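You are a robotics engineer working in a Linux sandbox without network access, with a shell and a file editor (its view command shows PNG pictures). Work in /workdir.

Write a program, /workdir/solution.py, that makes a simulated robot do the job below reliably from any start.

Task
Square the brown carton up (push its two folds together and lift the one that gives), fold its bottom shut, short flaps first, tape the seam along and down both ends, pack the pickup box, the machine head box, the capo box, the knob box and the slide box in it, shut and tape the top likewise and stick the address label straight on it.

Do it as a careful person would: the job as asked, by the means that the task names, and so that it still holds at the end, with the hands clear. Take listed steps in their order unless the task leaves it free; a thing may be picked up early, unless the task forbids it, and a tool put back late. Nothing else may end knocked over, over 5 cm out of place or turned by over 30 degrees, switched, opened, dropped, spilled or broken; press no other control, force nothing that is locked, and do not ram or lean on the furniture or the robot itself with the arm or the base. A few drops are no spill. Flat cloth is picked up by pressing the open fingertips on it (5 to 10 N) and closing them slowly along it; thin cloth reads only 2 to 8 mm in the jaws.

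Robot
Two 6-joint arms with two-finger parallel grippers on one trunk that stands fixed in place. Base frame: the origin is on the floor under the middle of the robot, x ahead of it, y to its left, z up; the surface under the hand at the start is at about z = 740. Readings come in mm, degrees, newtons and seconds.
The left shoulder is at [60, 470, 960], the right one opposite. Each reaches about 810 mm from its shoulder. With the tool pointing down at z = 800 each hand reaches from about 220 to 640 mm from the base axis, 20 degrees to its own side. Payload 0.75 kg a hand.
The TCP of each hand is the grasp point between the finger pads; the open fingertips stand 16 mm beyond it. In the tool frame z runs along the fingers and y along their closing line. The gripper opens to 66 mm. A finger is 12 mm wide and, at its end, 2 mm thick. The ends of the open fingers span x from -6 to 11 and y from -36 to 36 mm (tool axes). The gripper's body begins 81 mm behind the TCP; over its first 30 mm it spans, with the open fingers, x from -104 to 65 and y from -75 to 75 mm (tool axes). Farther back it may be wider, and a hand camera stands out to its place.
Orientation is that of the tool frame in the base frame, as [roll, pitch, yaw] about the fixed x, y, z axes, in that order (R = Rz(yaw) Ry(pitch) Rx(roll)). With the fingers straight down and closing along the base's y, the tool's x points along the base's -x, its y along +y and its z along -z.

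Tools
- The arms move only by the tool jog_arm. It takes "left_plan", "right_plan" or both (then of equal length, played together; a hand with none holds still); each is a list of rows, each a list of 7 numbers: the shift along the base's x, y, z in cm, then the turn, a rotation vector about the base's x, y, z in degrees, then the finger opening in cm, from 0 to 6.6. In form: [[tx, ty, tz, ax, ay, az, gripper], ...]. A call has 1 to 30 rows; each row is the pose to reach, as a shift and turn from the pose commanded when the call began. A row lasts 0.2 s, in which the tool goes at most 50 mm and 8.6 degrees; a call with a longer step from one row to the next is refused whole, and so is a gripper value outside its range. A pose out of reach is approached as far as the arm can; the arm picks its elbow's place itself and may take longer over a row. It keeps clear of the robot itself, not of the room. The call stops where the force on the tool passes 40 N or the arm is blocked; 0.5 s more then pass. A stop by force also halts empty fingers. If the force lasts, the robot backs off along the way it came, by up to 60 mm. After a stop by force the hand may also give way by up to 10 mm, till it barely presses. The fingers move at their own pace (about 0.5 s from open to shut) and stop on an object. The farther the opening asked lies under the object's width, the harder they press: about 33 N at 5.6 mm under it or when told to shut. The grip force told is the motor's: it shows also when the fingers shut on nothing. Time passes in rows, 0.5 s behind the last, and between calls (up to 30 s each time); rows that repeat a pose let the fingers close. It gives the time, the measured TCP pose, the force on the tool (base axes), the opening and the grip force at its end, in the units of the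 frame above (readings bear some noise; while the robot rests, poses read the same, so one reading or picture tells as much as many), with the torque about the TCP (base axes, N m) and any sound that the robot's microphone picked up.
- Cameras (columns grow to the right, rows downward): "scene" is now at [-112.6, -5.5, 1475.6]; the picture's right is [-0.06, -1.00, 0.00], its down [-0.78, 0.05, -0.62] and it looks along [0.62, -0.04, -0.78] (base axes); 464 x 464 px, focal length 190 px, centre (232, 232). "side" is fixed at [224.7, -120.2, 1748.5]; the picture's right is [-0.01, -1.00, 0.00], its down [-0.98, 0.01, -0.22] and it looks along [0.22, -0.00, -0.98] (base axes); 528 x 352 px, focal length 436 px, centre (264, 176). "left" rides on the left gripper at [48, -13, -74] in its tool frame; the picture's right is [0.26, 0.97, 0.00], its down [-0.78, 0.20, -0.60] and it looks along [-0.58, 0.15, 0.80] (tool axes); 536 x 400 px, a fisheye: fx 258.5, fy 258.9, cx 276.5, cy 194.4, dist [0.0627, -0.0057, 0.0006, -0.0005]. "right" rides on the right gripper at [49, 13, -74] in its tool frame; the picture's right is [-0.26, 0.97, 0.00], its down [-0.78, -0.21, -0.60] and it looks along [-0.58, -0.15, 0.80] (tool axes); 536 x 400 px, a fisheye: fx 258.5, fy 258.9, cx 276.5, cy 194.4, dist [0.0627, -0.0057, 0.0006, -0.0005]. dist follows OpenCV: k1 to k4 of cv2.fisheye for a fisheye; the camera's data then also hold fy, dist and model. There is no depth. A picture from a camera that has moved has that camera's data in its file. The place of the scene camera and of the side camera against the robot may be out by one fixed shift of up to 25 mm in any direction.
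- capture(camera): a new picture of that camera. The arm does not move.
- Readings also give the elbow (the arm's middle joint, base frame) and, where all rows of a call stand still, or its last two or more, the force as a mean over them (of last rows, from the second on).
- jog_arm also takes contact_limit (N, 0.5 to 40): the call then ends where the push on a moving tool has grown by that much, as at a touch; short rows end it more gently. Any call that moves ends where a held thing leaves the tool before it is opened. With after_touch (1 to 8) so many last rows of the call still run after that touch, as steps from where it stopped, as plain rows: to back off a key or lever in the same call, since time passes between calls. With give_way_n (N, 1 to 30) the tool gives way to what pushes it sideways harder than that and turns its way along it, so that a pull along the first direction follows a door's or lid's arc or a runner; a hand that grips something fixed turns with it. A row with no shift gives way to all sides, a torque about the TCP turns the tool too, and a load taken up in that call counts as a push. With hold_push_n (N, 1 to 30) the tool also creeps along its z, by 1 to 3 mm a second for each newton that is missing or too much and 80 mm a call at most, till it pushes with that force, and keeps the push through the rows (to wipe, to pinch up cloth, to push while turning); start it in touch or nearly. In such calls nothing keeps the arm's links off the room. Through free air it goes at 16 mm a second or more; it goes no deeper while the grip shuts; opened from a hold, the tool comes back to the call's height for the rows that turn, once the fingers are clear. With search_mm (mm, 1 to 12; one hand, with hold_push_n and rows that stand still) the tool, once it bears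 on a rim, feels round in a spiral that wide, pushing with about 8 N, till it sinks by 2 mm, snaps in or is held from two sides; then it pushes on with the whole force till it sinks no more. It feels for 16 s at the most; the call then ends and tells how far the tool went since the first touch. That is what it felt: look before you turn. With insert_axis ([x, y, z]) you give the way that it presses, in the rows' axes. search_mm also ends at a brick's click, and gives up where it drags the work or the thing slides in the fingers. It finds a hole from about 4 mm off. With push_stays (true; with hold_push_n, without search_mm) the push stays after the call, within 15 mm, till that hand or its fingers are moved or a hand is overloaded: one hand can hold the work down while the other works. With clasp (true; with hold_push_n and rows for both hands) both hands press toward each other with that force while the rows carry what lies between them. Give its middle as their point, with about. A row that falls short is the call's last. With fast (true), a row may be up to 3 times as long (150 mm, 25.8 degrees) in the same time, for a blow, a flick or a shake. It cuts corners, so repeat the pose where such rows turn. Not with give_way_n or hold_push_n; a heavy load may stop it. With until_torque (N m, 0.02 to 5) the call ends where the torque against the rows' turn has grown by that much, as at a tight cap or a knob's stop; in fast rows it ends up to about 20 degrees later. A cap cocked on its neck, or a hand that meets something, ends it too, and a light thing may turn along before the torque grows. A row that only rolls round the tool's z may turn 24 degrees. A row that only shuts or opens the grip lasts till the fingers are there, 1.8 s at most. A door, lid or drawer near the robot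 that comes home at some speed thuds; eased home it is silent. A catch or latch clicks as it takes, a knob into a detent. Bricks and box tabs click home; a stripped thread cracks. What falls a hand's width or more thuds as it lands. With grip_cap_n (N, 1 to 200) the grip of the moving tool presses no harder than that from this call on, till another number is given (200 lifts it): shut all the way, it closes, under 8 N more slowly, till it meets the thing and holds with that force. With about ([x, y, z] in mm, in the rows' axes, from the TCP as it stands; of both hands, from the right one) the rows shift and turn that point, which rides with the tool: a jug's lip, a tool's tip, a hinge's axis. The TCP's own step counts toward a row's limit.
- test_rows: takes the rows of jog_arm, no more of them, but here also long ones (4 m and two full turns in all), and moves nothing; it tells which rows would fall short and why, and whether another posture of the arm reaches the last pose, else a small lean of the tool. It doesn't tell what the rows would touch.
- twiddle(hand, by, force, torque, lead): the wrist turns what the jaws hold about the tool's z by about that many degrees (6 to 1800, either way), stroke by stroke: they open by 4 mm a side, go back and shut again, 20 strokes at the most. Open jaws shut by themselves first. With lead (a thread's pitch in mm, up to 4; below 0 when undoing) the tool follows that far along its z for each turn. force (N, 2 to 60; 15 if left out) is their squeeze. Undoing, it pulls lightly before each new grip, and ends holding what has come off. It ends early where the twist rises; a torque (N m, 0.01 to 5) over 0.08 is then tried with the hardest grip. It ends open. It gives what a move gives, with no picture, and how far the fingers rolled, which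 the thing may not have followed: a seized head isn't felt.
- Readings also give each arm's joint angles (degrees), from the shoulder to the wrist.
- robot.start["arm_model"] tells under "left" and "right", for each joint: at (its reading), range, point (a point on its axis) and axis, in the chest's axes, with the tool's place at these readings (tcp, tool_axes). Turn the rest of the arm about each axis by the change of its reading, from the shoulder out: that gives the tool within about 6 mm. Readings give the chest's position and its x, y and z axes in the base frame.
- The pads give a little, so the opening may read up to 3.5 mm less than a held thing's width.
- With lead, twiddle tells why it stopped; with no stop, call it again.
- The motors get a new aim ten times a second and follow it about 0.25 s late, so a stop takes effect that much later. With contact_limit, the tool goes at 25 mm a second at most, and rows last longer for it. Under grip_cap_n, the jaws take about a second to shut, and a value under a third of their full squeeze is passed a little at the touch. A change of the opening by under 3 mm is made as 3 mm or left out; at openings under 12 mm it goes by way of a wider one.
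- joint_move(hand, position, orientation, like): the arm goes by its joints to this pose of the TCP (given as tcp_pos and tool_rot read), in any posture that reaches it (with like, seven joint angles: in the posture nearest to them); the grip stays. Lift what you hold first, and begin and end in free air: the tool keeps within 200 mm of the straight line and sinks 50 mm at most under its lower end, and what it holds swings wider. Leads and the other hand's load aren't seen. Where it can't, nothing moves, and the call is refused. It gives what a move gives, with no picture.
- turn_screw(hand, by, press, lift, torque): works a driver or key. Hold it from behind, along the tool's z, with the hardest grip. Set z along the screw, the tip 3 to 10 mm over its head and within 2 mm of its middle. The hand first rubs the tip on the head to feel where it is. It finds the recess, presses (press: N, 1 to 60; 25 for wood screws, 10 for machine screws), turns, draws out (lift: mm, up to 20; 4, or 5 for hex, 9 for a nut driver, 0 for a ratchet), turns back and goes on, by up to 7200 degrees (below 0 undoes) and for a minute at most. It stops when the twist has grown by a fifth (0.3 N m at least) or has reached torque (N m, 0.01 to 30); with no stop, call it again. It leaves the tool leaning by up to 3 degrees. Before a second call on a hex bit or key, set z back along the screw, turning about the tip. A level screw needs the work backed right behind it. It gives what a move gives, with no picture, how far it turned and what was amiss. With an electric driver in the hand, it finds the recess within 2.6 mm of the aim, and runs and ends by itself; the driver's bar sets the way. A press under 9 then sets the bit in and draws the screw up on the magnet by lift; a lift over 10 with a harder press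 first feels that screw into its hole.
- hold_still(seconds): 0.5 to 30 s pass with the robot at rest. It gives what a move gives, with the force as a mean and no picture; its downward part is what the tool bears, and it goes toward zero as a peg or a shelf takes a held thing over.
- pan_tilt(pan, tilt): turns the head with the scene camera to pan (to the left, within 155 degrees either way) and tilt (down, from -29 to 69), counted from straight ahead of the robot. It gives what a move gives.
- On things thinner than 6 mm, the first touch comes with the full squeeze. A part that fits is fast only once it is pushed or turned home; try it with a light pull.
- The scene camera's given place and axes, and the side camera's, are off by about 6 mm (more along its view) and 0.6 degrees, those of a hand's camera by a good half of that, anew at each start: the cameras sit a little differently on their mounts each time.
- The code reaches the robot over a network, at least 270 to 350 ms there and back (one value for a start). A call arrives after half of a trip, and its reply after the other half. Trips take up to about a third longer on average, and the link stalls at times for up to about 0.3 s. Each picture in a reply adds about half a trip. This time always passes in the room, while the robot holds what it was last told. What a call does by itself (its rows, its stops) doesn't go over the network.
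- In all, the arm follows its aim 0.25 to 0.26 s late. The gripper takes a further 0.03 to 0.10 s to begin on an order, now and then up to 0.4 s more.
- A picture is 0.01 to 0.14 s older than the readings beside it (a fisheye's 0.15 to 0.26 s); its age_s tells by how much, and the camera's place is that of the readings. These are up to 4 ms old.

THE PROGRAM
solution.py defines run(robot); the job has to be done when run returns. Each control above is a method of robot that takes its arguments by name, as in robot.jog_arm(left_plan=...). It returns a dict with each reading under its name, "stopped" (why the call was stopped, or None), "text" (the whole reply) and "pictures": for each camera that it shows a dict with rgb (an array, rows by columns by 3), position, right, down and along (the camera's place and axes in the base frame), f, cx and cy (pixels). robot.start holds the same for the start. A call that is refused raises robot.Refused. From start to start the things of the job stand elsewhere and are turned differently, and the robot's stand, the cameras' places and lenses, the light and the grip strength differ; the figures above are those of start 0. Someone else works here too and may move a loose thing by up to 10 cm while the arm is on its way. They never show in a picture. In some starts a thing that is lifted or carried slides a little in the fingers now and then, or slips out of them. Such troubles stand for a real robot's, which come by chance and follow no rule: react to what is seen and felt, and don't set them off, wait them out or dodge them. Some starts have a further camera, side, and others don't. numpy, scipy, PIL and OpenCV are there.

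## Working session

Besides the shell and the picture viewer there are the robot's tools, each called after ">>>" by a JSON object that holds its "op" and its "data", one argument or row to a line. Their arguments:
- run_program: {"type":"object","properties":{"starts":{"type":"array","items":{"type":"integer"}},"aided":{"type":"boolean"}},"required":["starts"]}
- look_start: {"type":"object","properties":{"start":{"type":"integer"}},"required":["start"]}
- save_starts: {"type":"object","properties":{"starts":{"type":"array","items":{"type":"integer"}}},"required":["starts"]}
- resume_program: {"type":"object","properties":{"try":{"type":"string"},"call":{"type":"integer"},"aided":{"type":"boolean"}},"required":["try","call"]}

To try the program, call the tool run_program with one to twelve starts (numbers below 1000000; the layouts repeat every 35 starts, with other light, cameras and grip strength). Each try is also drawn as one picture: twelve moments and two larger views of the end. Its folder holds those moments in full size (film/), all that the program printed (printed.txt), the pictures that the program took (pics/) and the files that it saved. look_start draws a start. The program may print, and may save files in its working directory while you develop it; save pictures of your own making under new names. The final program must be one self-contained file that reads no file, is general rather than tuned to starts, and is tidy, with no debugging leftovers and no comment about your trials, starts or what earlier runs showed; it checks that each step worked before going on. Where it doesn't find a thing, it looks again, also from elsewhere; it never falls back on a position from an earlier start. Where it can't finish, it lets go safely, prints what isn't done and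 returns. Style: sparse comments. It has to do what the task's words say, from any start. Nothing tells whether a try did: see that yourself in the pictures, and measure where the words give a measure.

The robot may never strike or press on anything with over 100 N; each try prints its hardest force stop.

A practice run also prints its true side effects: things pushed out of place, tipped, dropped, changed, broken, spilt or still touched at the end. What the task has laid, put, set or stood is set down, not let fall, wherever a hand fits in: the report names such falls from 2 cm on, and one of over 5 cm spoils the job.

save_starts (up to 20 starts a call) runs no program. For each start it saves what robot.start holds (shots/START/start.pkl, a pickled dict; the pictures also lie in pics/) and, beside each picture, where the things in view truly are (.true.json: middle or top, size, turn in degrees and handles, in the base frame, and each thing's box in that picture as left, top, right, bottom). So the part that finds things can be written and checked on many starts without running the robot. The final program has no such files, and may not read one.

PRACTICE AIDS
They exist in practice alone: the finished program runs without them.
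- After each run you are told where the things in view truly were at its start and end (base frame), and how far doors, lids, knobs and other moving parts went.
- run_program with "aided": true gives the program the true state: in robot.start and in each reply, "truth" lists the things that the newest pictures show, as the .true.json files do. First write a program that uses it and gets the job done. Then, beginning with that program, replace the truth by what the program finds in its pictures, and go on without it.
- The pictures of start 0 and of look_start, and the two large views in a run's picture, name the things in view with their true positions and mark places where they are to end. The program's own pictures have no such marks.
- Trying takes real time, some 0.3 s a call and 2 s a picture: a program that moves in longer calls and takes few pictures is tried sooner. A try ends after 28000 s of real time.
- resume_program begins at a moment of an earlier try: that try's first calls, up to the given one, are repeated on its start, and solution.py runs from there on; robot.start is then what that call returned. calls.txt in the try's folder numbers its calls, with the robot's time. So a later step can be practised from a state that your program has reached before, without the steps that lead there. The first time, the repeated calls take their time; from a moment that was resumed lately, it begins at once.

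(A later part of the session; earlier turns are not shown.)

```bash
cd /workdir; cat dev/eyes.py
```

```text
# ---------------------------------------------------------------- finding the things

CARTON_VOTES, FINGER_VOTES = votes([BROWN], (BARE, PALE)), votes([DARK, HIDDEN], range(DARK))
LABEL_VOTES, GUN_VOTES = votes([PALE], (BARE, DARK, BROWN, ORANGE)), votes([RED, ORANGE])
BOX_KINDS = dict(zip(BOXES, (DARK, RED, BLUE, YELLOW, GREEN)))
# The looks of things: their parts as (faces, votes).
FLAT = [(Carton(Pose((-WIDE, 0, 0)), skew=2).skin(), CARTON_VOTES)]
GUN = [(np.vstack([drum(ROLL, 53.6, 49), cuboid((129, 20, 30)) + V(-90, -18, -1)]), GUN_VOTES)]
HELD_GUN = [(np.vstack([GUN[0][0], place(107, -13, 0, -61.3) @ cuboid((106, 1, 48)), drum(ROLLER, 11, 48)]),
             votes([RED, ORANGE, BROWN], (BARE, PALE)))]
STICKER = [(cuboid(LABEL)[:1], LABEL_VOTES)]
DISPENSER = STICKER + [(cuboid(FEEDER) + V(26, 0, -FEEDER[2] / 2), votes([DARK]))]
FINGERTIP = np.array([(-1.5, 0, 16), (8.7, 0.2, 16), (14.8, 15.5, -16), (-12.2, 2.7, -16)])
GRID = np.dstack(np.meshgrid(np.arange(150.0, 900, 5), np.arange(-950.0, 700, 5), [0.0], indexing="ij"))
CAMERAS = ("scene", "side", "left", "right")
# How far the cameras' mounts, and the arms' joints and feet, may be off.
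ERRORS = np.r_[[12, 12, 12, .5, .5, .5] * 2, [1.5, 1.5, 1.5, .25, .25, .25] * 2, [.8, .8, .8, 2.5, 2.5, 2.5, 4, 4, 4] * 2]


def slid(pose, x):
    return pose @ place(x[0], x[1], 0, x[2])


def posed(pose, parts):
    return [(pose @ faces, vote) for faces, vote in parts]


def box_looks(name, size, behind=(BARE,)):
    return [(cuboid(size), votes([BOX_KINDS[name]], behind))]


def both_fingers(points, opening):
    return np.array([(points + EY * opening / 2) * V(1, side, 1) for side in (1, -1)])


def cells(points):
    return (points[..., 1::-1] - GRID[0, 0, 1::-1]) / 5


def charted(chart, points):
    return sample(chart.astype(np.uint8), cells(points)) > 0


def patch(points):
    """The convex part of the map that some points span."""
    return cv2.fillPoly(np.zeros(GRID.shape[:2], np.uint8), [cv2.convexHull(np.round(cells(points)).astype(np.int32))], 1) > 0


def tally(views, vote, z):
    """A map of the table: the mean vote of the views on each point at a height."""
    total, count = 0.0, 0.5
    for view in views:
        kind = sample(view.kind + 1, view.project(GRID + EZ * z))
        total = total + np.r_[0, vote][kind]
        count = count + ((kind > 0) & (kind != HIDDEN + 1))
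    return total / count


def empty(views, points):
    """Which points some view looks through to the bare table."""
    bare = lambda view: cv2.erode((view.kind == BARE).astype(np.uint8), np.ones((3, 3)))
    return sum(sample(bare(view), view.project(points)) for view in views) > len(views) // 12


def peaks(chart, size, among):
    """The places on a map that stand out as blobs of a size, the clearest first."""
    chart = ndimage.gaussian_filter(chart, size / 25) - ndimage.gaussian_filter(np.maximum(chart, 0), size / 7)
    tops = among & (chart == ndimage.maximum_filter(chart, int(size / 8)))
    return GRID[tops][np.argsort(-chart[tops])]


class Match:
    """Where a thing was found, and how much of its outline the pictures bear out and belie."""

    def __init__(self, thing, met, missed):
        self.thing, self.met, self.missed = thing, met, missed
        self.score, self.share = met - missed, met / (met + missed + 1)


def best(matches):
    return max(matches, key=lambda match: match.score, default=Match(None, 0, 0))


def locate(parts, guesses, views, reaches=(16, 9, 5, 3, 3)):
    """The best match of a thing that rests on something, from some first guesses."""
    def match(guess, reaches):
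        x, met, missed = fit(lambda x: posed(slid(guess, x), parts), V(25, 25, 15), views, reaches)
        return Match(slid(guess, x), met, missed)
    if len(guesses) > 1:
        cover = lambda guess: sum(view.cover(*part) for view in views for part in posed(guess, parts))
        guesses = sorted(guesses, key=cover, reverse=True)[:max(2, len(guesses) // 3)]
        guesses = [best(match(guess, reaches[:-1]) for guess in guesses).thing]
    return match(guesses[0], reaches)


def in_hand(parts, tool, hold, views, spread):
    """How a held thing has settled between the fingers: the tool in its frame."""
    moved = lambda x: hold @ Pose(x[:3], turn(x[3:])).inv()
    x, met, missed = fit(lambda x: posed(tool @ moved(x).inv(), parts), spread, views, (16, 12, 9, 5, 3, 3))
    return Match(moved(x), met, missed)


def printed(box, size, views):
    """Whether a box's top shows white print on black, as no shadow does."""
    top = box @ (np.array([list(product(np.linspace(-0.4, 0.4, 20), np.linspace(-0.4, 0.4, 10), [0.5]))]) * size)
    shares = (np.bincount(sample(view.kind + 1, view.project(top))[0], minlength=11)[1:] / 200 for view in views)
    return any(share[PALE] > 0.08 and share[DARK:].sum() > 0.3 and share[PALE:].sum() > 0.85 for share in shares)


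def varied(carton, x):
    return Carton(slid(carton.frame, x), carton.standing, np.clip(carton.skew + x[3], 1, 130), carton.flaps + x[4:], carton.floored)


def leeway(carton):
    """How far the carton's place, skew and flaps may differ from what is expected."""
    return V(20, 20, 8, 1e-3 if carton.floored else 5, *[12 if carton.skew > 60 else 1e-3] * 4)


def match_carton(carton, views):
    x, met, missed = fit(lambda x: [(varied(carton, x).skin(), CARTON_VOTES)], leeway(carton), views, (16, 10, 6, 4, 3, 3))
    return Match(varied(carton, x), met, missed)


def brown_covered(carton, views):
    skin = carton.skin()
    return sum(view.cover(skin, CARTON_VOTES) / (np.count_nonzero(view.kind == BROWN) + 3000) for view in views)


def grope_for_carton(carton, views):
    """A first guess at a carton that is far from what was expected."""
    merit = lambda x: brown_covered(varied(carton, x), views) - np.abs(x).sum() / 5000
    x, steps = np.zeros(8), np.diag([30, 30, 8, 12, 15, 15, 15, 15])
    for span in (4, 4, 3, 2):
        for k in range(8):
            if leeway(varied(carton, x))[k] > 1:
                tries = [x + steps[k] * n for n in range(-2 * span, 2 * span + 1) if k > 2 or abs(n) <= span]
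                x = max((y for y in tries if np.all(np.abs(carton.flaps + y[4:] - 30) < 75)), key=merit, default=x)
        steps = steps * 0.7
    return varied(carton, x)


class Eyes:
    def __init__(self, rig):
        self.rig, self.room, self.arms = rig, rig.room, {arm.name: arm for arm in rig.arms}
        pictures = rig.robot.start["pictures"]
        self.tints = {name: table_tint(picture["rgb"]) for name, picture in pictures.items()}
        self.fixed = [name for name in CAMERAS[:2] if name in pictures]
        self.lens = {name: arm.raw.inv() @ V(*pictures[name]["position"]) for name, arm in self.arms.items()}
        self.mounts, self.errors = {name: Pose() for name in CAMERAS}, np.zeros(len(ERRORS))
        self.nominal = dict(self.mounts)
        self.boxes, self.sizes = {}, dict(BOXES)
        self.carton = self.last_seen = self.label = self.gun = self.top = self.free = None
        self.aside = np.zeros(3)

    # -- cameras

    def see(self, *names):
        views = []
        for name in names or (*self.fixed, *self.arms):
            view = View(name, self.rig.robot.capture(camera=name)["pictures"][name], self.tints[name])
            fingers, arm = (), self.arms.get(name)
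            if arm:
                view.q, view.opening, view.tool = arm.q_now, arm.width, arm.raw
                fingers = arm.now @ both_fingers(FINGER, arm.width)
            self.seat(view)
            view.hide(np.vstack([other.balls(other.q_now)[:11 if other is arm else None] for other in self.rig.arms]), fingers)
            if self.top is not None:
                self.hide_floor(view)
            views.append(view)
        return views

    def hide_floor(self, view):
        ground = view.ground()
        view.kind[(view.kind == BROWN) & (ground[..., 0] < 420) & ~charted(self.top, ground)] = HIDDEN

    def seat(self, view):
        view.pose = view.given @ self.mounts[view.name]
        if view.name in self.arms:
            arm = self.arms[view.name]
            view.pose = arm.true(view.q) @ arm.fk(view.q).inv() @ view.pose

    def facing(self, arm, eye, target, roll):
        """The tool pose that puts a hand's camera at a point, with the target clear of the fingers."""
        sight = Pose(self.lens[arm.name], axes(V(-0.3, 0.08 * arm.side, 0.95), x=EX))
        return Pose(eye, axes(target - eye, x=-EZ) @ Rz(roll)) @ sight.inv()

    def aim(self, arm, target, eyes):
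        rolls = (0, 30, -30, 60, -60, 90, -90, 135, -135, 180)
        self.rig.begin(arm, [[[self.facing(arm, eye, target, roll)]] for eye in eyes for roll in rolls], 66)

    def stand_back(self, *arms):
        for arm in arms or self.rig.arms:
            eye = (V(340, 240, 1090) if arm.side > 0 else V(330, -560, 1130)) + self.aside
            if np.linalg.norm(arm.aim @ self.lens[arm.name] - eye) > 45 or arm.grip < 66:
                self.aim(arm, WORK.p + EZ * 90, [eye, eye + V(-30, 30 * arm.side, 20)])

    def lost(self, name):
        """The next look will be from elsewhere."""
        self.aside = Rz(self.rig.dice.uniform(0, 360)) @ V(70, 0, 0)
        return Mishap(f"the {name} isn't to be seen")

    # -- the survey

    def survey(self):
        """Find the things, the errors of the arms and cameras, and the free room."""
        self.room.update(low=(Pose((500, 0, 760)), (600, 2000, 200)), tall=(Pose((850, 0, 870)), (440, 2000, 280)))
        self.stand_back()
        for _ in range(3):
            views = self.see()
            self.find_table(views[:len(self.fixed)])
            flat = best(self.search(FLAT, TABLE, 260, views[:len(self.fixed)], range(-120, 60, 30), reaches=(12, 8, 5, 3))).thing
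            for arm in self.rig.arms:
                far = V(470, 170, TABLE) if arm.side > 0 else V(520, -560, TABLE)
                near, between, last = (flat.p + (far - flat.p) * share for share in (0.1, 0.5, 0.9))
                views += self.tour(arm, [near, between if arm.side > 0 else (flat.p + V(450, 100, TABLE)) / 2, last])
                self.stand_back(arm)
            if self.take_stock(views, flat):
                del self.room["low"], self.room["tall"]
                return
        raise Trouble("not all things of the job are to be seen")

    def tour(self, arm, targets):
        """Pictures from a hand in many postures."""
        low, high = (V(200, -40, 990), V(500, 380, 1130)) if arm.side > 0 else (V(200, -620, 990), V(520, -60, 1130))
        other, dice, views = self.rig.other(arm), self.rig.dice, []
        for _ in range(400):
            eye, target = dice.uniform(low, high), targets[len(views) % len(targets)]
            if len(views) < 9 and np.linalg.norm(eye - target) < 480:
                pose = self.facing(arm, eye, target, 100 * len(views) + dice.uniform(-40, 40))
                cost, _, path = self.rig.choose(arm, [[[pose]]], (), other.balls(other.q))
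                if cost < 8:
                    self.rig.travel(arm, path[0], 66)
                    views += self.see(arm.name)
        return views

    def find_table(self, views):
        bare = ndimage.binary_opening(tally(views, votes([BARE], ()), TABLE) > 0.3, iterations=2)
        patches = ndimage.label(bare)[0]
        large = bare & (np.bincount(patches.ravel())[patches] > 300)
        if not large.any():
            raise Trouble("the table isn't to be seen")
        self.top = patch(GRID[large])

    def search(self, parts, z, size, views, yaws, anchor=np.zeros(3), among=True, count=1, reaches=(16, 9, 5, 3, 3)):
        """Matches of a thing all over the table. Its first part has a blob of some size at the anchor."""
        spots = peaks(tally(views, parts[0][1], z + anchor[2]), size, self.top & among)[:count]
        return [locate(parts, [place(*spot[:2], z, yaw) @ Pose(-anchor * V(1, 1, 0)) for yaw in yaws], views, reaches) for spot in spots]

    def find_mount(self, views):
        """Where a hand's camera sits against its fingertips."""
        views = [copy(view) for view in views]

        def model(x):
            for view in views:
                view.pose = view.tool.inv() @ view.given @ Pose(x[:3], turn(x[3:]))
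            return [(both_fingers(FINGERTIP, views[0].opening), FINGER_VOTES)]
        x = fit(model, V(5, 5, 5, .15, .15, .15), views, (9, 5, 3, 2, 1))[0]
        return Pose(x[:3], turn(x[3:]))

    def calibrate(self, views, things, reaches):
        """Fit the errors of the cameras and arms together with the places of some things, each a (pose, parts)."""
        def model(x):
            for name, k in zip(CAMERAS, range(0, 24, 6)):
                self.mounts[name] = self.nominal[name] @ Pose(x[k:k + 3], turn(x[k + 3:k + 6]))
            for arm, k in zip(self.rig.arms, (24, 33)):
                arm.offset, arm.shift = x[k:k + 6], x[k + 6:k + 9]
            for view in views:
                self.seat(view)
            return sum((posed(slid(pose, x[42 + 3 * k:]), parts) for k, (pose, parts) in enumerate(things)), [])
        x, met, missed = fit(model, np.r_[ERRORS, [20, 20, 5] * len(things)], views, reaches,
                             np.r_[self.errors, [0, 0, 0] * len(things)])
        self.errors = x[:42]
        return Match([slid(thing[0], x[42 + 3 * k:]) for k, thing in enumerate(things)], met, missed)

    def take_stock(self, views, flat):
        for name in self.arms:
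            self.nominal[name] = self.find_mount([view for view in views if view.name == name][::2])
        for attempt in range(6):
            self.errors = ERRORS * self.rig.dice.normal(size=len(ERRORS)) * min(attempt, 0.8)
            match = self.calibrate(views, [(flat, FLAT)], (70, 50, 35, 20, 12, 8, 4))
            if match.share > 0.87:
                break
        else:
            return False
        flat, = match.thing
        self.find_table(views)
        self.carton = self.last_seen = Carton(flat @ Pose((-WIDE, 0, 0)), skew=2)
        self.expect()
        found = [self.search_gun(views), self.search_label(views)]
        if min(match.share for match in found) < 0.5:
            return False
        self.put_gun(found[0].thing)
        self.put_label(found[1].thing)
        found += [self.search_box(name, BOXES[name], views) for name in BOXES]
        if min(match.share for match in found) < 0.5:
            return False
        looks = [FLAT, GUN, STICKER] + [box_looks(name, size) for name, size in BOXES.items()]
        whole = self.calibrate(views, list(zip([flat] + [match.thing for match in found], looks)), (10, 5, 3, 3))
        flat, gun, label, *boxes = whole.thing
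        self.expect(frame=flat @ Pose((-WIDE, 0, 0)))
        self.put_gun(gun)
        self.put_label(label)
        for name, box in zip(BOXES, boxes):
            self.put_box(name, box)
        log('stock', round(whole.share, 2), [(round(m.met), round(m.missed)) for m in found])
        if whole.share > 0.75:
            self.map_clutter(views)
        return whole.share > 0.75

    def map_clutter(self, views):
        """All that isn't seen to be empty, and is none of the job's things, is to be kept off."""
        top = ndimage.binary_erosion(self.top, iterations=3)
        self.free = top & (empty(views, GRID + EZ * TABLE) | self.under(("carton", "gun", "feeder", *BOXES), 24))
        solid, points = ndimage.binary_opening(top & ~self.free)[::2, ::2], [np.zeros((1, 3))]
        for height in range(5, 280, 10):
            level = GRID[::2, ::2] + EZ * (TABLE + height)
            solid = solid & ~empty(views, level)
            points.append(level[ndimage.binary_opening(solid, np.ones((2, 2)))])
        self.room.clutter = cKDTree(np.vstack(points))

    def under(self, names, margin):
        """The part of the map that some of the room's blocks stand on."""
        return np.any([np.all(np.abs(pose.inv() @ GRID)[..., :2] < np.divide(size, 2)[:2] + margin, axis=2)
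                       for name, (pose, size) in self.room.items() if name.startswith(names)], axis=0)

    def besides(self, *names):
        region = ndimage.binary_erosion(self.top, iterations=3) if self.free is None else ndimage.binary_dilation(self.free, iterations=4)
        return region & ~self.under(names, 5)

    # -- the gun and the label

    def put_gun(self, gun):
        self.gun = gun
        self.room.update({"gun": (gun @ Pose(ROLL), (108, 108, 58)), "gun handle": (gun @ Pose((0, -35, 0)), (310, 58, 40))})

    def search_gun(self, views):
        return best(self.search(GUN, TABLE + 29, 110, views, range(0, 360, 30), ROLL + EZ * 20, self.besides("feeder"), 3))

    def look_at_gun(self):
        views = self.see(*self.fixed, "right")
        match = locate(GUN, [self.gun], views)
        if match.share < 0.7:
            match = best([match, self.search_gun(views)])
        check('gun', match)
        if match.share < 0.55:
            raise self.lost("tape gun")
        self.put_gun(match.thing)
        return self.gun

    def gun_in_hand(self, arm, hold, views=None):
        views = views or self.see()
        slipped = lambda angle: in_hand(HELD_GUN, arm.now, hold @ Pose(R=Ry(angle)), views, V(6, 2, 6, 2.5, 8, 2.5))
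        match = slipped(0)
        if match.share < 0.6:
            match = best([match, *map(slipped, (-20, 20, -40, 40, -60, 60))])
        check('gun', Match(arm.now @ match.thing.inv(), match.met, match.missed), hold.gap(match.thing))
        return match.thing if match.share > 0.5 else hold

    def put_label(self, label):
        self.label = label
        self.room["feeder"] = (label @ Pose((14, 0, -37)), (142, 120, 76))

    def search_label(self, views):
        match = best(self.search(DISPENSER, TABLE + FEEDER[2], 90, views, range(-90, 91, 30), among=self.besides("gun"), count=6))
        return locate(STICKER, [match.thing], views, (5, 3, 3)) if match.thing else match

    def look_at_label(self):
        views = self.see()
        match = locate(STICKER, [self.label], views)
        if match.share < 0.6:
            match = best([match, self.search_label(views)])
        check('label', match)
        if match.share < 0.5:
            raise self.lost("label")
        self.put_label(match.thing)
        return self.label

    def label_on_feeder(self):
        match = locate(STICKER, [self.label], self.see(), (5, 3, 3))
        check('label', match, 0)
        return match.share > 0.6 and match.met > 15

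    def label_on_carton(self, spot):
        match = locate(STICKER, [spot], self.see())
        check('label', match, (spot.inv() @ match.thing).p, (spot.inv() @ match.thing).yaw)
        return match.share > 0.5

    # -- the boxes

    def put_box(self, name, box):
        self.boxes[name] = place(*box.p[:2], TABLE + self.sizes[name][2] / 2, box.yaw)
        self.room[name] = (self.boxes[name], self.sizes[name])

    def search_box(self, name, size, views, among=True):
        dark = BOX_KINDS[name] == DARK
        among = among & self.besides("feeder", "gun", *(other for other in self.boxes if dark and other != name))
        matches = self.search(box_looks(name, size), TABLE + size[2] / 2, BOXES[name][0], views, range(0, 180, 30),
                              EZ * size[2] / 4, among, 20 if dark else 3)
        return best(match for match in matches if not dark or printed(match.thing, size, views) or match.share > 0.9)

    def find_box(self, name, views, reach=0):
        """Whether a box is where it was, or else within some reach of that place on any of its sides."""
        size, last = self.sizes[name], self.boxes[name]
        match = locate(box_looks(name, size), [last], views)
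        doubtful = match.missed > 0.4 * match.met + 3
        for order in ([0, 1, 2], [0, 2, 1], [1, 2, 0]) if doubtful and reach else ():
            other = self.search_box(name, BOXES[name][order], views, np.linalg.norm((GRID - last.p)[..., :2], axis=2) < reach)
            if other.share > 0.6 and other.score > max(4, 1.15 * match.score):
                match, size = other, BOXES[name][order]
        check(name, match, size)
        if doubtful and not reach:
            return False
        if match.share > 0.55 and match.met > 4:
            self.sizes[name] = size
            self.put_box(name, match.thing)
        return match.share > 0.55 or match.missed < 3

    def look_at_boxes(self, views=None):
        views = views or self.see()
        for name in [name for name in reversed(BOXES) if name in self.boxes and not self.find_box(name, views)]:
            views = self.hunt(name)
            if not any(self.find_box(name, views, reach) for reach in (160, np.inf)):
                raise self.lost(name)

    def hunt(self, name):
        """Pictures from both sides of the place where a box was."""
        target, views = self.boxes[name].p, []
        self.stand_back()
        for arm in self.rig.arms:
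            eyes = [target + unit(arm.shoulder - target) * V(far, far, 0) + self.aside + EZ * 330 for far in (100, 180, 260, 340)]
            with suppress(Mishap):
                self.aim(arm, target, eyes)
                views += self.see(arm.name)
            self.stand_back(arm)
        return views + self.see()

    def look_at_box(self, name, arm):
        return self.boxes[name] if self.find_box(name, self.see(*self.fixed, arm.name), 160) else None

    def box_in_hand(self, name, arm, hold):
        match = in_hand(box_looks(name, self.sizes[name], (BARE, BROWN)), arm.now, hold, self.see(*self.fixed, arm.name),
                        V(8, 1, 8, 1.5, 8, 1.5))
        check(name, Match(arm.now @ match.thing.inv(), match.met, match.missed), hold.gap(match.thing))
        return match.thing if match.share > 0.7 and match.met > 12 else hold

    # -- the carton

    def expect(self, **state):
        self.carton = Carton(**{**vars(self.carton), **state})
        self.room["carton"] = self.carton.block()

    def look_at_carton(self, views=None):
        views = views or self.see()
        match = match_carton(self.carton, views)
        for guess in (self.carton, self.last_seen):
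            if match.share < 0.9:
                other = match_carton(grope_for_carton(guess, views), views)
                gain = brown_covered(other.thing, views) - brown_covered(match.thing, views)
                log('    alt', round(gain, 3), round(other.share, 2), round(match.share, 2))
                match = other if gain > 0.015 and other.share > match.share - 0.03 else match
        check('carton', match, views)
        if match.share < 0.6:
            raise self.lost("carton")
        self.carton = self.last_seen = match.thing
        self.expect()
        return self.carton

    def seam_taped(self):
        """Whether the flaps lie shut with tape along the seam, and whether tape shows on both end walls."""
        views = self.see()
        carton = self.look_at_carton(views)
        strips = [(EZ, [(x + dx, y, 2) for dx in range(-20, 21, 5) for y in (-12, 12)]) for x in (-95, -45, 0, 45, 95)]
        strips += [(EX * end, [(end * (LONG + 2), y, z) for y in range(-14, 15, 4) for z in (-15, -20, -25)]) for end in (1, -1)]

        def shown(normal, points):
            points = carton.frame @ np.array(points, float)
            return max((np.mean(sample(view.kind, view.project(points[None])) == ORANGE) for view in views
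                        if unit(view.pose.p - points[0]) @ carton.frame.R @ normal > 0.25), default=1)
        shares = [shown(*strip) for strip in strips]
        log('TAPE', np.round(shares, 2).tolist(), carton.flaps)
        return carton.flaps[2:].min() > 75 and min(shares[:5]) > 0.3, min(shares[5:]) > 0.4
```

```bash
cd /workdir; for s in 0 6; do echo "== $s"; grep -E "=====|TAPE|see label|STOP|MISH" runs/082_start$s/log.txt | cut -c1-220; done; cat dev/aid.py | head -110
```

```text
== 0
===== 0 find the things t 0.0 call 0
===== 1 make room t 150.4 call 54
===== 2 square the carton up t 482.8 call 250
STOP stopped in row 3 (right hand): the held thing left the tool; the commanded pose is now the measured one []
MISHAP the left arm can't work at [ 495. -112.  769.]
MISHAP the left arm can't work at [ 494. -111.  769.]
MISHAP the left arm can't work at [410. -33. 862.]
MISHAP the left arm can't work at [ 494. -112.  769.]
MISHAP the left arm can't work at [ 495. -112.  769.]
MISHAP the left arm can't work at [ 495. -112.  769.]
MISHAP the left arm can't work at [ 495. -111.  769.]
===== 3 stand it bottom up t 626.1 call 348
===== 4 fold the bottom shut t 681.0 call 368
MISHAP the carton isn't to be seen
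STOP stopped in row 4 (right hand): the force on the tool passed its limit at 40 N (the readings are from after the stop); the commanded pose is now the measured one []
MISHAP stopped in row 4 (right hand): the force on the tool passed its limit at 40 N (the readings are from after the stop); the commanded pose is now the measured one
===== 5 tape the bottom t 924.0 call 472
TAPE [1.0, 1.0, 1.0, 1.0, 0.89, 0.04, 1.0] [90.  89.3 88.3 87.8]
TAPE [1.0, 1.0, 1.0, 1.0, 0.89, 0.0, 1.0] [90.  86.1 87.6 87.8]
TAPE [1.0, 1.0, 1.0, 1.0, 0.89, 0.0, 1.0] [90.  85.  87.9 88.4]
===== 6 turn it on its side t 1415.5 call 728
===== 7 stand it upright t 1527.0 call 778
===== 8 spread the flaps t 1567.5 call 797
===== 9 pack the boxes t 1596.8 call 814
===== 10 fold the top shut t 2080.8 call 1130
===== 11 tape the top t 2161.2 call 1166
TAPE [1.0, 1.0, 1.0, 1.0, 1.0, 0.96, 1.0] [89.7 83.6 85.5 86.8]
===== 12 stick the label on t 2337.0 call 1253
  see label #1257 53/4 [536.6  52.  815. ] 29 err[-1.4 -4.   0. ] -0.9 
  see label #1265 54/4 [536.4  52.  815. ] 29 err[-1.6 -4.   0. ] -0.9 
  see label #1271 49/2 [535.2  52.5 815. ] 29 err[-2.8 -3.5  0. ] -1.2 
  see label #1281 1/31 [530.5  61.6 815. ] 27 err[ 102.5   66.6 -106. ] -2.1 0
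  see label #1315 59/0 [ 354.3 -193.   844.3] -54 err[-2.7 -4.  -0.7] -0.3 [-3.5 20.7  0. ] 0.5
== 6
===== 0 find the things t 0.0 call 0
===== 1 make room t 143.5 call 54
===== 2 square the carton up t 566.7 call 307
STOP stopped in row 5 (right hand): the held thing left the tool; the commanded pose is now the measured one []
MISHAP the left arm can't work at [ 449. -105.  769.]
MISHAP the left arm can't work at [ 450. -105.  769.]
STOP stopped in row 4 (right hand): the held thing left the tool; the commanded pose is now the measured one []
===== 3 stand it bottom up t 911.2 call 489
===== 4 fold the bottom shut t 946.4 call 507
===== 5 tape the bottom t 1028.8 call 544
TAPE [1.0, 1.0, 1.0, 1.0, 0.94, 1.0, 1.0] [90.  92.2 86.  81.6]
===== 6 turn it on its side t 1193.6 call 625
===== 7 stand it upright t 1232.0 call 643
===== 8 spread the flaps t 1267.5 call 662
===== 9 pack the boxes t 1296.8 call 680
===== 10 fold the top shut t 1856.5 call 1053
===== 11 tape the top t 1937.4 call 1091
TAPE [1.0, 1.0, 1.0, 1.0, 1.0, 0.88, 1.0] [90.  91.8 84.7 86.8]
===== 12 stick the label on t 2108.4 call 1177
  see label #1181 44/4 [595.2  39.2 815. ] 11 err[1.2 4.2 0. ] 0.4 
  see label #1189 45/5 [595.3  39.2 815. ] 11 err[1.3 4.2 0. ] 0.4 
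  see label #1195 44/1 [594.3  38.1 815. ] 11 err[0.3 3.1 0. ] 0.3 
  see label #1205 7/17 [619.   31.6 815. ] 11 err[ 151.    22.6 -104. ] 0.9 0
  see label #1238 48/0 [ 334.3 -208.5  844.3] -56 err[ 2.3  2.5 -0.7] 0.3 [ 2.2 -5.2  0. ] -1.1

import pickle
np.set_printoptions(precision=1,suppress=True,linewidth=200)
def truth(r): return {t['name']:t for t in r.get('truth',[])}
def cstate(r):
    T=truth(r); s=''
    c=T.get('brown carton')
    if c: s+=f"C{[int(x) for x in c['centre']]} yaw{c['yaw']:.0f} tilt{c['tilt']} "
    for n,t in sorted(T.items()):
        if 'now' in t and 'carton' in n: s+=''.join(w[0] for w in n.split()[2:])+f"={t['now']:g} "
    return s
def log(*a):
    with open('log.txt','a') as f: print(*a,file=f)
def show(rig,tag,*arms):
    log(f"{tag} t{rig.reply['clock']:.0f}",*[f"{a.name[0]}{a.now.p} e{a.now.p-a.aim.p} F{a.force} w{a.width}" for a in arms],'|',cstate(rig.reply), *[l for l in rig.reply['text'].split('\n') if 'sound' in l or 'heard' in l])
def snap(rig,*cams):
    for c in cams: r=rig.robot.capture(camera=c)
    return r
def goto(rig,goals,grip=None):
    for a,p in goals.items():
        q=a.ik(p,a.q)
        if q is None: raise Trouble(f'{a.name} no ik {p.p}')
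        rig.travel(a,q,grip)
CAMT={'left':Pose(V(48,-13,-74),axes(V(-0.58,0.15,0.80),x=V(0.26,0.97,0))),'right':Pose(V(49,13,-74),axes(V(-0.58,-0.15,0.80),x=V(-0.26,0.97,0)))}
def look(h,target,along,dist,up):
    return Pose(target-unit(along)*dist,axes(along,y=np.asarray(up,float)))@CAMT[h].inv()
import io, base64
class Counted:
    T={}; last=0; R=None
    def __init__(s,robot,n=0): s._r=robot; s.n=n; s.start=robot.start; s.Refused=robot.Refused
    def __getattr__(s,k):
        f=getattr(s._r,k)
        def g(**kw):
            s.n+=1; Counted.last=s.n; r=f(**kw)
            if k!='capture': Counted.T={}; Counted.R={q:v for q,v in r.items() if q.startswith(('left','right'))}
            else:
                Counted.T.update(truth(r))
                with open('looks.pkl','ab') as o: pickle.dump((s.n,kw['camera'],Counted.R,r.get('truth')),o)
            return r
        return g
def checkpoint(name,obj,robot):
    class P(pickle.Pickler):
        def persistent_id(s,o):
            if o is robot: return 'robot'
            if isinstance(o,type) and globals().get(o.__name__) is o and o.__module__==Pose.__module__: return o.__name__
            if isinstance(o,np.ndarray) and o.dtype==np.uint8 and o.size>200000: return 'none'
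    with open(f'ck_{name}.pkl','wb') as f:
        pickle.dump(robot.n,f); P(f).dump(obj)
    log('CHECKPOINT',name,robot.n)
def restore(robot):
    class U(pickle.Unpickler):
        def persistent_load(s,k): return robot if k=='robot' else None if k=='none' else globals()[k]
    f=io.BytesIO(base64.b64decode(CKPT)); robot.n=pickle.load(f)
    o=U(f).load(); rig=getattr(o,'rig',o)
    return o
def cal20(rig):
    L,R=rig.arms
    L.offset,L.shift=V(0.31,0.33,-0.47,-1.32,-0.31,-1.17),V(-3.56,-1.61,-0.31)
    R.offset,R.shift=V(0.95,-0.05,0.29,-3.31,1.71,2.29),V(6.71,3.86,0.81)
def view(arm,target,along,dist,zmin=800,avoid=()):
    """feasible pose whose camera sits at target-along*dist and looks roughly at target"""
    best=None
    for extra in (0,40,80,120,160,220):
      for roll in range(-180,180,20):
        for ax in (0,15,30,-15):
          for ay in (0,20,-20):
            P=look(arm.name,target,along,dist+extra,EZ if abs(unit(along)[2])<0.95 else EX)
            C=P@CAMT[arm.name]; C=C@Pose((0,0,0),Rz(roll)@Rx(-ax)@Ry(ay)); P=C@CAMT[arm.name].inv()
            pts=P@np.array([[0,36,16],[0,-36,16],[65,0,-62],[-104,0,-100],[-104,0,-150],[0,75,-81],[0,-75,-81],[0,0,-200.]])
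            if pts[:,2].min()<zmin: continue
            q=arm.ik(P,arm.q)
            if q is None or np.any(q<Q_LOW+5) or np.any(q>Q_HIGH-5): continue
            if any(clearance(arm.balls(q),b)<10 for b in avoid): continue
            cost=extra*0.5+abs(roll)*0.2+abs(ax)+abs(ay)+np.abs(q-arm.q).max()*0.1
            if best is None or cost<best[0]: best=(cost,P)
      if best: return best[1]
    raise Trouble('no view')
def start_for(arm,poses):
    ok=[q for q in arm.postures(poses[0]) if arm.follow(dense(poses),q) is not None]
    return min(ok,key=lambda q:np.abs(q-arm.q).max(),default=None)
DRY=False
def why(rig,arm,poses,ignore=()):
    poses=dense(poses)
    if not arm.postures(poses[0]): print('no posture; wrist dist',np.linalg.norm(poses[0].p-poses[0].R[:,2]*HAND-arm.shoulder))
    for first in arm.postures(poses[0]):
        path=arm.follow(poses,first)
        if path is None: print('cannot follow from',first); continue
        Q=np.array(path); gaps={}
        for n in rig.room:
            if n in ignore: continue
            g=gauge([rig.room[n]]); gaps[n]=round(min(g(arm.balls(q)).min() for q in path))
        o=rig.other(arm); gaps['arm']=round(min(clearance(arm.balls(q),o.balls(o.q)) for q in path))
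        print(Q[0],Q[-1],'slack',round(min((Q-Q_LOW).min(),(Q_HIGH-Q).min())),'jerk',round(np.abs(np.diff(Q,axis=0)).max(initial=0)),{k:g for k,g in gaps.items() if g<25})
def explain(rig,arm,plans,ignore=(),beside=None):
    out=[]
    for plan in plans:
        poses=dense(sum(plan,[])); rs=[]
        for first in arm.postures(poses[0]):
            path=arm.follow(poses,first)
            if path is None:
                k=next(i for i in range(len(poses)) if arm.follow(poses[:i+1],first) is None); rs.append((-50,f'follow{k}/{len(poses)}'+('far' if np.linalg.norm(poses[k].p-poses[k].R[:,2]*HAND-arm.shoulder)>603 else ''))); continue
            Q=np.array(path); B=[arm.balls(q) for q in path]; A=np.vstack(B); g={n:gauge([b])(A).min() for n,b in rig.room.items() if not n.startswith(ignore)}
            g['clutter']=(rig.room.clutter.query(A[:,:3])[0]-A[:,3]).min(); g['elbow']=min(map(arm.elbow_room,B)); S=np.minimum(Q-Q_LOW,Q_HIGH-Q).min(0); g[f'q{S.argmin()}']=S.min()-8; g['jerk']=21-np.abs(np.diff(Q,axis=0)).max(initial=0)
            if beside is not None: g['arm']=clearance(A,beside)+10
            k=min(g,key=g.get); rs.append((g[k],f'{k}{g[k]:.0f}'))
        out.append(max(rs,default=(-99,'far' if np.linalg.norm(poses[0].p-poses[0].R[:,2]*HAND-arm.shoulder)>603 else 'limits')))
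    return ' '.join(dict.fromkeys(s for _,s in sorted(out,reverse=True)))[:200]
```

```bash
cd /workdir; cat dev/stub.py dev/rp.py dev/mk.sh dev/pic.py; ls runs/082_start2
```

```text
def note(job,tag,*arms,roller=False):
    rig=job.rig; F=job.carton.frame; x=''
    if roller: x=f"roller{F.inv()@(job.right.now@job.hold.inv()@ROLLER)} {job.heard().count('rip')}rip {'snap'*job.heard().count('snap')}"
    log(f"{tag} #{rig.robot.n}",*[f"{a.name[0]} e{F.R.T@(a.now.p-a.aim.p)} F{F.R.T@a.force} w{a.width:.0f}" for a in arms],x,'|',re.sub(r' (bw|rw)=[-0-9.]*','',cstate(rig.reply)))
def check(name,m,*more):
    T=Counted.T; s=f"  see {name} #{Counted.last} {m.met:.0f}/{m.missed:.0f}"; p=m.thing
    if name=='carton':
        g=lambda n: T.get('brown carton '+n,{}).get('now'); fl=('left','right','back','front') if p.floored and p.standing else ('left','right','front','back'); t=T.get('brown carton inside')
        s+=f" {p.frame.p} {p.frame.yaw:.0f} {'S' if p.standing else 'L'} skew {p.skew:.0f}({g('left wall')}) flaps {np.round(p.flaps)}({[g(n+(' top flap' if p.floored else ' bottom flap')) for n in fl]})"
        if t:
            G=place(*t['top'][:2],TABLE,t['yaw']); fr=G@Pose((82*cosd(p.skew),0,0)) if p.standing else G@Pose((0,-44 if p.floored else 44,0))
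            s+=f" err{(p.frame.p-fr.p)[:2]} {wrap(p.frame.yaw-fr.yaw):.1f}"
    elif p is not None:
        k,o,per={'gun':('red tape gun',0,360),'label':('address label',90,360)}.get(name,(name,0,180)); t=T.get(k)
        s+=f" {p.p} {p.yaw:.0f}"+(f" err{p.p-t['centre']} {wrap(p.yaw-t['yaw']-o,per):.1f}" if t else '')+' '+' '.join(str(np.round(a,1)) for a in more)
    log(s)
class Blind(Eyes):
    def see(s,*n): return []
    def survey(s):
        T=truth(s.rig.robot.start); s.top=GRID[...,0]>245; s.free=(GRID[...,0]>262)&(GRID[...,0]<680)&(GRID[...,1]<560); pts=[]
        for n,t in T.items():
            if n in BOXES: s.put_box(n,place(*t['centre'],t['yaw']))
        t=T['address label']; s.put_label(place(*t['centre'],t['yaw']+90)); t=T.get('red tape gun',dict(centre=(540,-560,769),yaw=5)); s.put_gun(place(*t['centre'],t['yaw']))
        t=T['brown carton inside']; s.carton=Carton(place(*t['top'][:2],TABLE,t['yaw'])@Pose((0,44,0)),skew=2); s.expect()
        P=s.rig.robot.start.get('clutter')
        if P is not None: s.room.clutter=cKDTree(P[0]); s.free=P[1]
    def look_at_gun(s): return s.gun
    def look_at_label(s): return s.label
    def label_on_feeder(s): return False
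    def label_on_carton(s,p): return True
    def seam_taped(s): return True,True
    def gun_in_hand(s,arm,hold,v=None): return hold
    def look_at_boxes(s,v=None): pass
    def look_at_box(s,n,arm): return s.boxes[n]
    def box_in_hand(s,n,arm,hold): return hold
    def look_at_carton(s,v=None): s.expect(); return s.carton
FIRST=0
def run(robot):
    global Eyes
    if DRY: Eyes=Blind
    robot=Counted(robot)
    job=restore(robot) if CKPT else Job(robot)
    if DRY: job.eyes.__class__=Blind
    steps=job.steps()
    for k in range(FIRST if FIRST else getattr(job,'next',0),min(len(steps),LAST+1)):
        log('=====',k,steps[k][0],'t',job.rig.reply['clock'],'call',robot.n); 
        try: job.do(steps[k][1])
        except Trouble as e:
            if DRY: raise
            print('TROUBLE',k,e); return
        job.next=k+1; checkpoint(str(k+1),job,robot)
# offline replay helpers
import sys,glob,pickle,json,runpy,base64,os,numpy as np,cv2
from PIL import Image
os.chdir('/tmp/dry')
G=runpy.run_path('/tmp/dry/solution.py')['run'].__globals__; globals().update(G)
class Replay:
    Refused=Exception
    def __init__(s,name):
        s.run=glob.glob('/workdir/runs/'+name+'*')[0]; f=open(s.run+'/looks.pkl','rb'); L=[]
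        while True:
            try: L.append(pickle.load(f))
            except EOFError: break
        P=sorted(glob.glob(s.run+'/pics/*.png'),key=lambda p:(int(p.split('/')[-1].split('_')[0]),p)); P=[p for p in P if '/000_' not in p]
        s.L={l[0]:(*l[1:],p) for l,p in zip(L[::-1],P[::-1])}; s.start={}
    def job(s,ck):
        G['CKPT']=base64.b64encode(open(f'{s.run}/ck_{ck}.pkl','rb').read()); s.J=restore(s); return s.J
    def capture(s,camera):
        c,R,T,p=s.L[s.at]; d=json.load(open(p[:-3]+'json')); d['rgb']=np.array(Image.open(p).convert('RGB'))
        return {'pictures':{c:d}}
    def views(s,*ns):
        out=[]; s.T={}
        for n in ns:
            s.at=n; c,R,T,p=s.L[n]
            if R:
                for a in s.J.rig.arms: a.read(R); a.q=a.q_now
            s.T.update({t['name']:t for t in T or []}); out+=s.J.eyes.see(c)
        return out
    def batch(s,n):
        ns=[n]
        while ns[0]-1 in s.L and s.L[ns[0]-1][0] not in [s.L[k][0] for k in ns]: ns.insert(0,ns[0]-1)
        return s.views(*ns)
PAL=np.array([(60,110,70),(150,110,60),(255,140,0),(220,0,0),(255,255,0),(0,80,255),(0,255,0),(235,235,235),(20,20,20),(120,0,140)],np.uint8)
def draw(views,shapes=(),at=None,half=110,kinds=True,size=400,both=False):
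    rows=[]
    for mode in ((0,1) if both else (int(kinds),)):
      ims=[]
      for v in views:
        im=PAL[v.kind] if mode else np.clip(v.colour*np.array([90,110,85]),0,255).astype(np.uint8)
        c=v.project(at) if at is not None else np.array(im.shape[1::-1])/2; h=half*(v.zoom(at) if at is not None else 1); k=size/2/h
        M=np.array([[k,0,size/2-k*c[0]],[0,k,size/2-k*c[1]]]); im=cv2.warpAffine(im,M,(size,size),flags=cv2.INTER_NEAREST if mode else cv2.INTER_CUBIC)
        for faces,col in zip(shapes,[(0,255,255),(255,0,255),(255,255,255)]):
            p,al=edge_points(faces); px=(v.project(p-al/2)-c)*k+size/2; m=np.zeros((size,size),np.uint8)
            for poly in px.reshape(len(faces),-1,2): cv2.fillPoly(m,[np.round(poly).astype(np.int32)],1)
            cv2.drawContours(im,cv2.findContours(m,cv2.RETR_LIST,cv2.CHAIN_APPROX_NONE)[0],-1,col,1)
        ims.append(im)
      rows.append(np.hstack(ims))
    Image.fromarray(np.vstack(rows)).save('/workdir/v/a.png')
#!/bin/bash
# mk.sh [-c ckpt.pkl] [-l last] files...
cd /workdir/dev; CK=None; LAST=99
if [ "$1" = "-c" ]; then CK="'$(base64 -w0 /workdir/$2)'"; python3 -c "import pickle;print('resume at call',pickle.load(open('/workdir/$2','rb')))"; shift; shift; fi
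if [ "$1" = "-l" ]; then LAST=$2; shift; shift; fi
(cat core.py aid.py; echo "CKPT=$CK; LAST=$LAST"; cat things.py sight.py eyes.py plans.py job.py "$@") > ../solution.py; python3 -m py_compile ../solution.py; cp ../solution.py /tmp/dry/
# pic.py run out_scale items(n[:cam])...  -> /workdir/v/a.png ; n = call number of capture
import sys,glob,pickle
from PIL import Image
run=glob.glob('/workdir/runs/'+sys.argv[1]+'*')[0]; f=open(run+'/looks.pkl','rb'); L=[]
while True:
    try: L.append(pickle.load(f)[:2])
    except EOFError: break
P=sorted(glob.glob(run+'/pics/*.png'),key=lambda p:(int(p.split('/')[-1].split('_')[0]),p)); P=[p for p in P if not p.split('/')[-1].startswith('000_')]
if __name__=='__main__':
    if len(P)!=len(L): print('counts',len(P),len(L))
    M=dict(zip([l[0] for l in L][::-1],P[::-1])); ims=[]
    for it in sys.argv[2:]:
        n,*crop=it.split(':'); im=Image.open(M[int(n)]).convert('RGB'); print(M[int(n)].split('/')[-1],end=' ')
        if crop: x,y,s=map(int,crop); im=im.crop((x-s,y-s*3//4,x+s,y+s*3//4))
        ims.append(im.resize((480,int(480*im.size[1]/im.size[0])),Image.LANCZOS))
    c=min(3,len(ims)); h=max(i.size[1] for i in ims); m=Image.new('RGB',(480*c,h*((len(ims)+c-1)//c)))
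    for i,im in enumerate(ims): m.paste(im,(i%c*480,i//c*h))
    m.save('/workdir/v/a.png')
calls.txt
ck_1.pkl
ck_2.pkl
film
film.png
log.txt
looks.pkl
pics
printed.txt
solution.py
```

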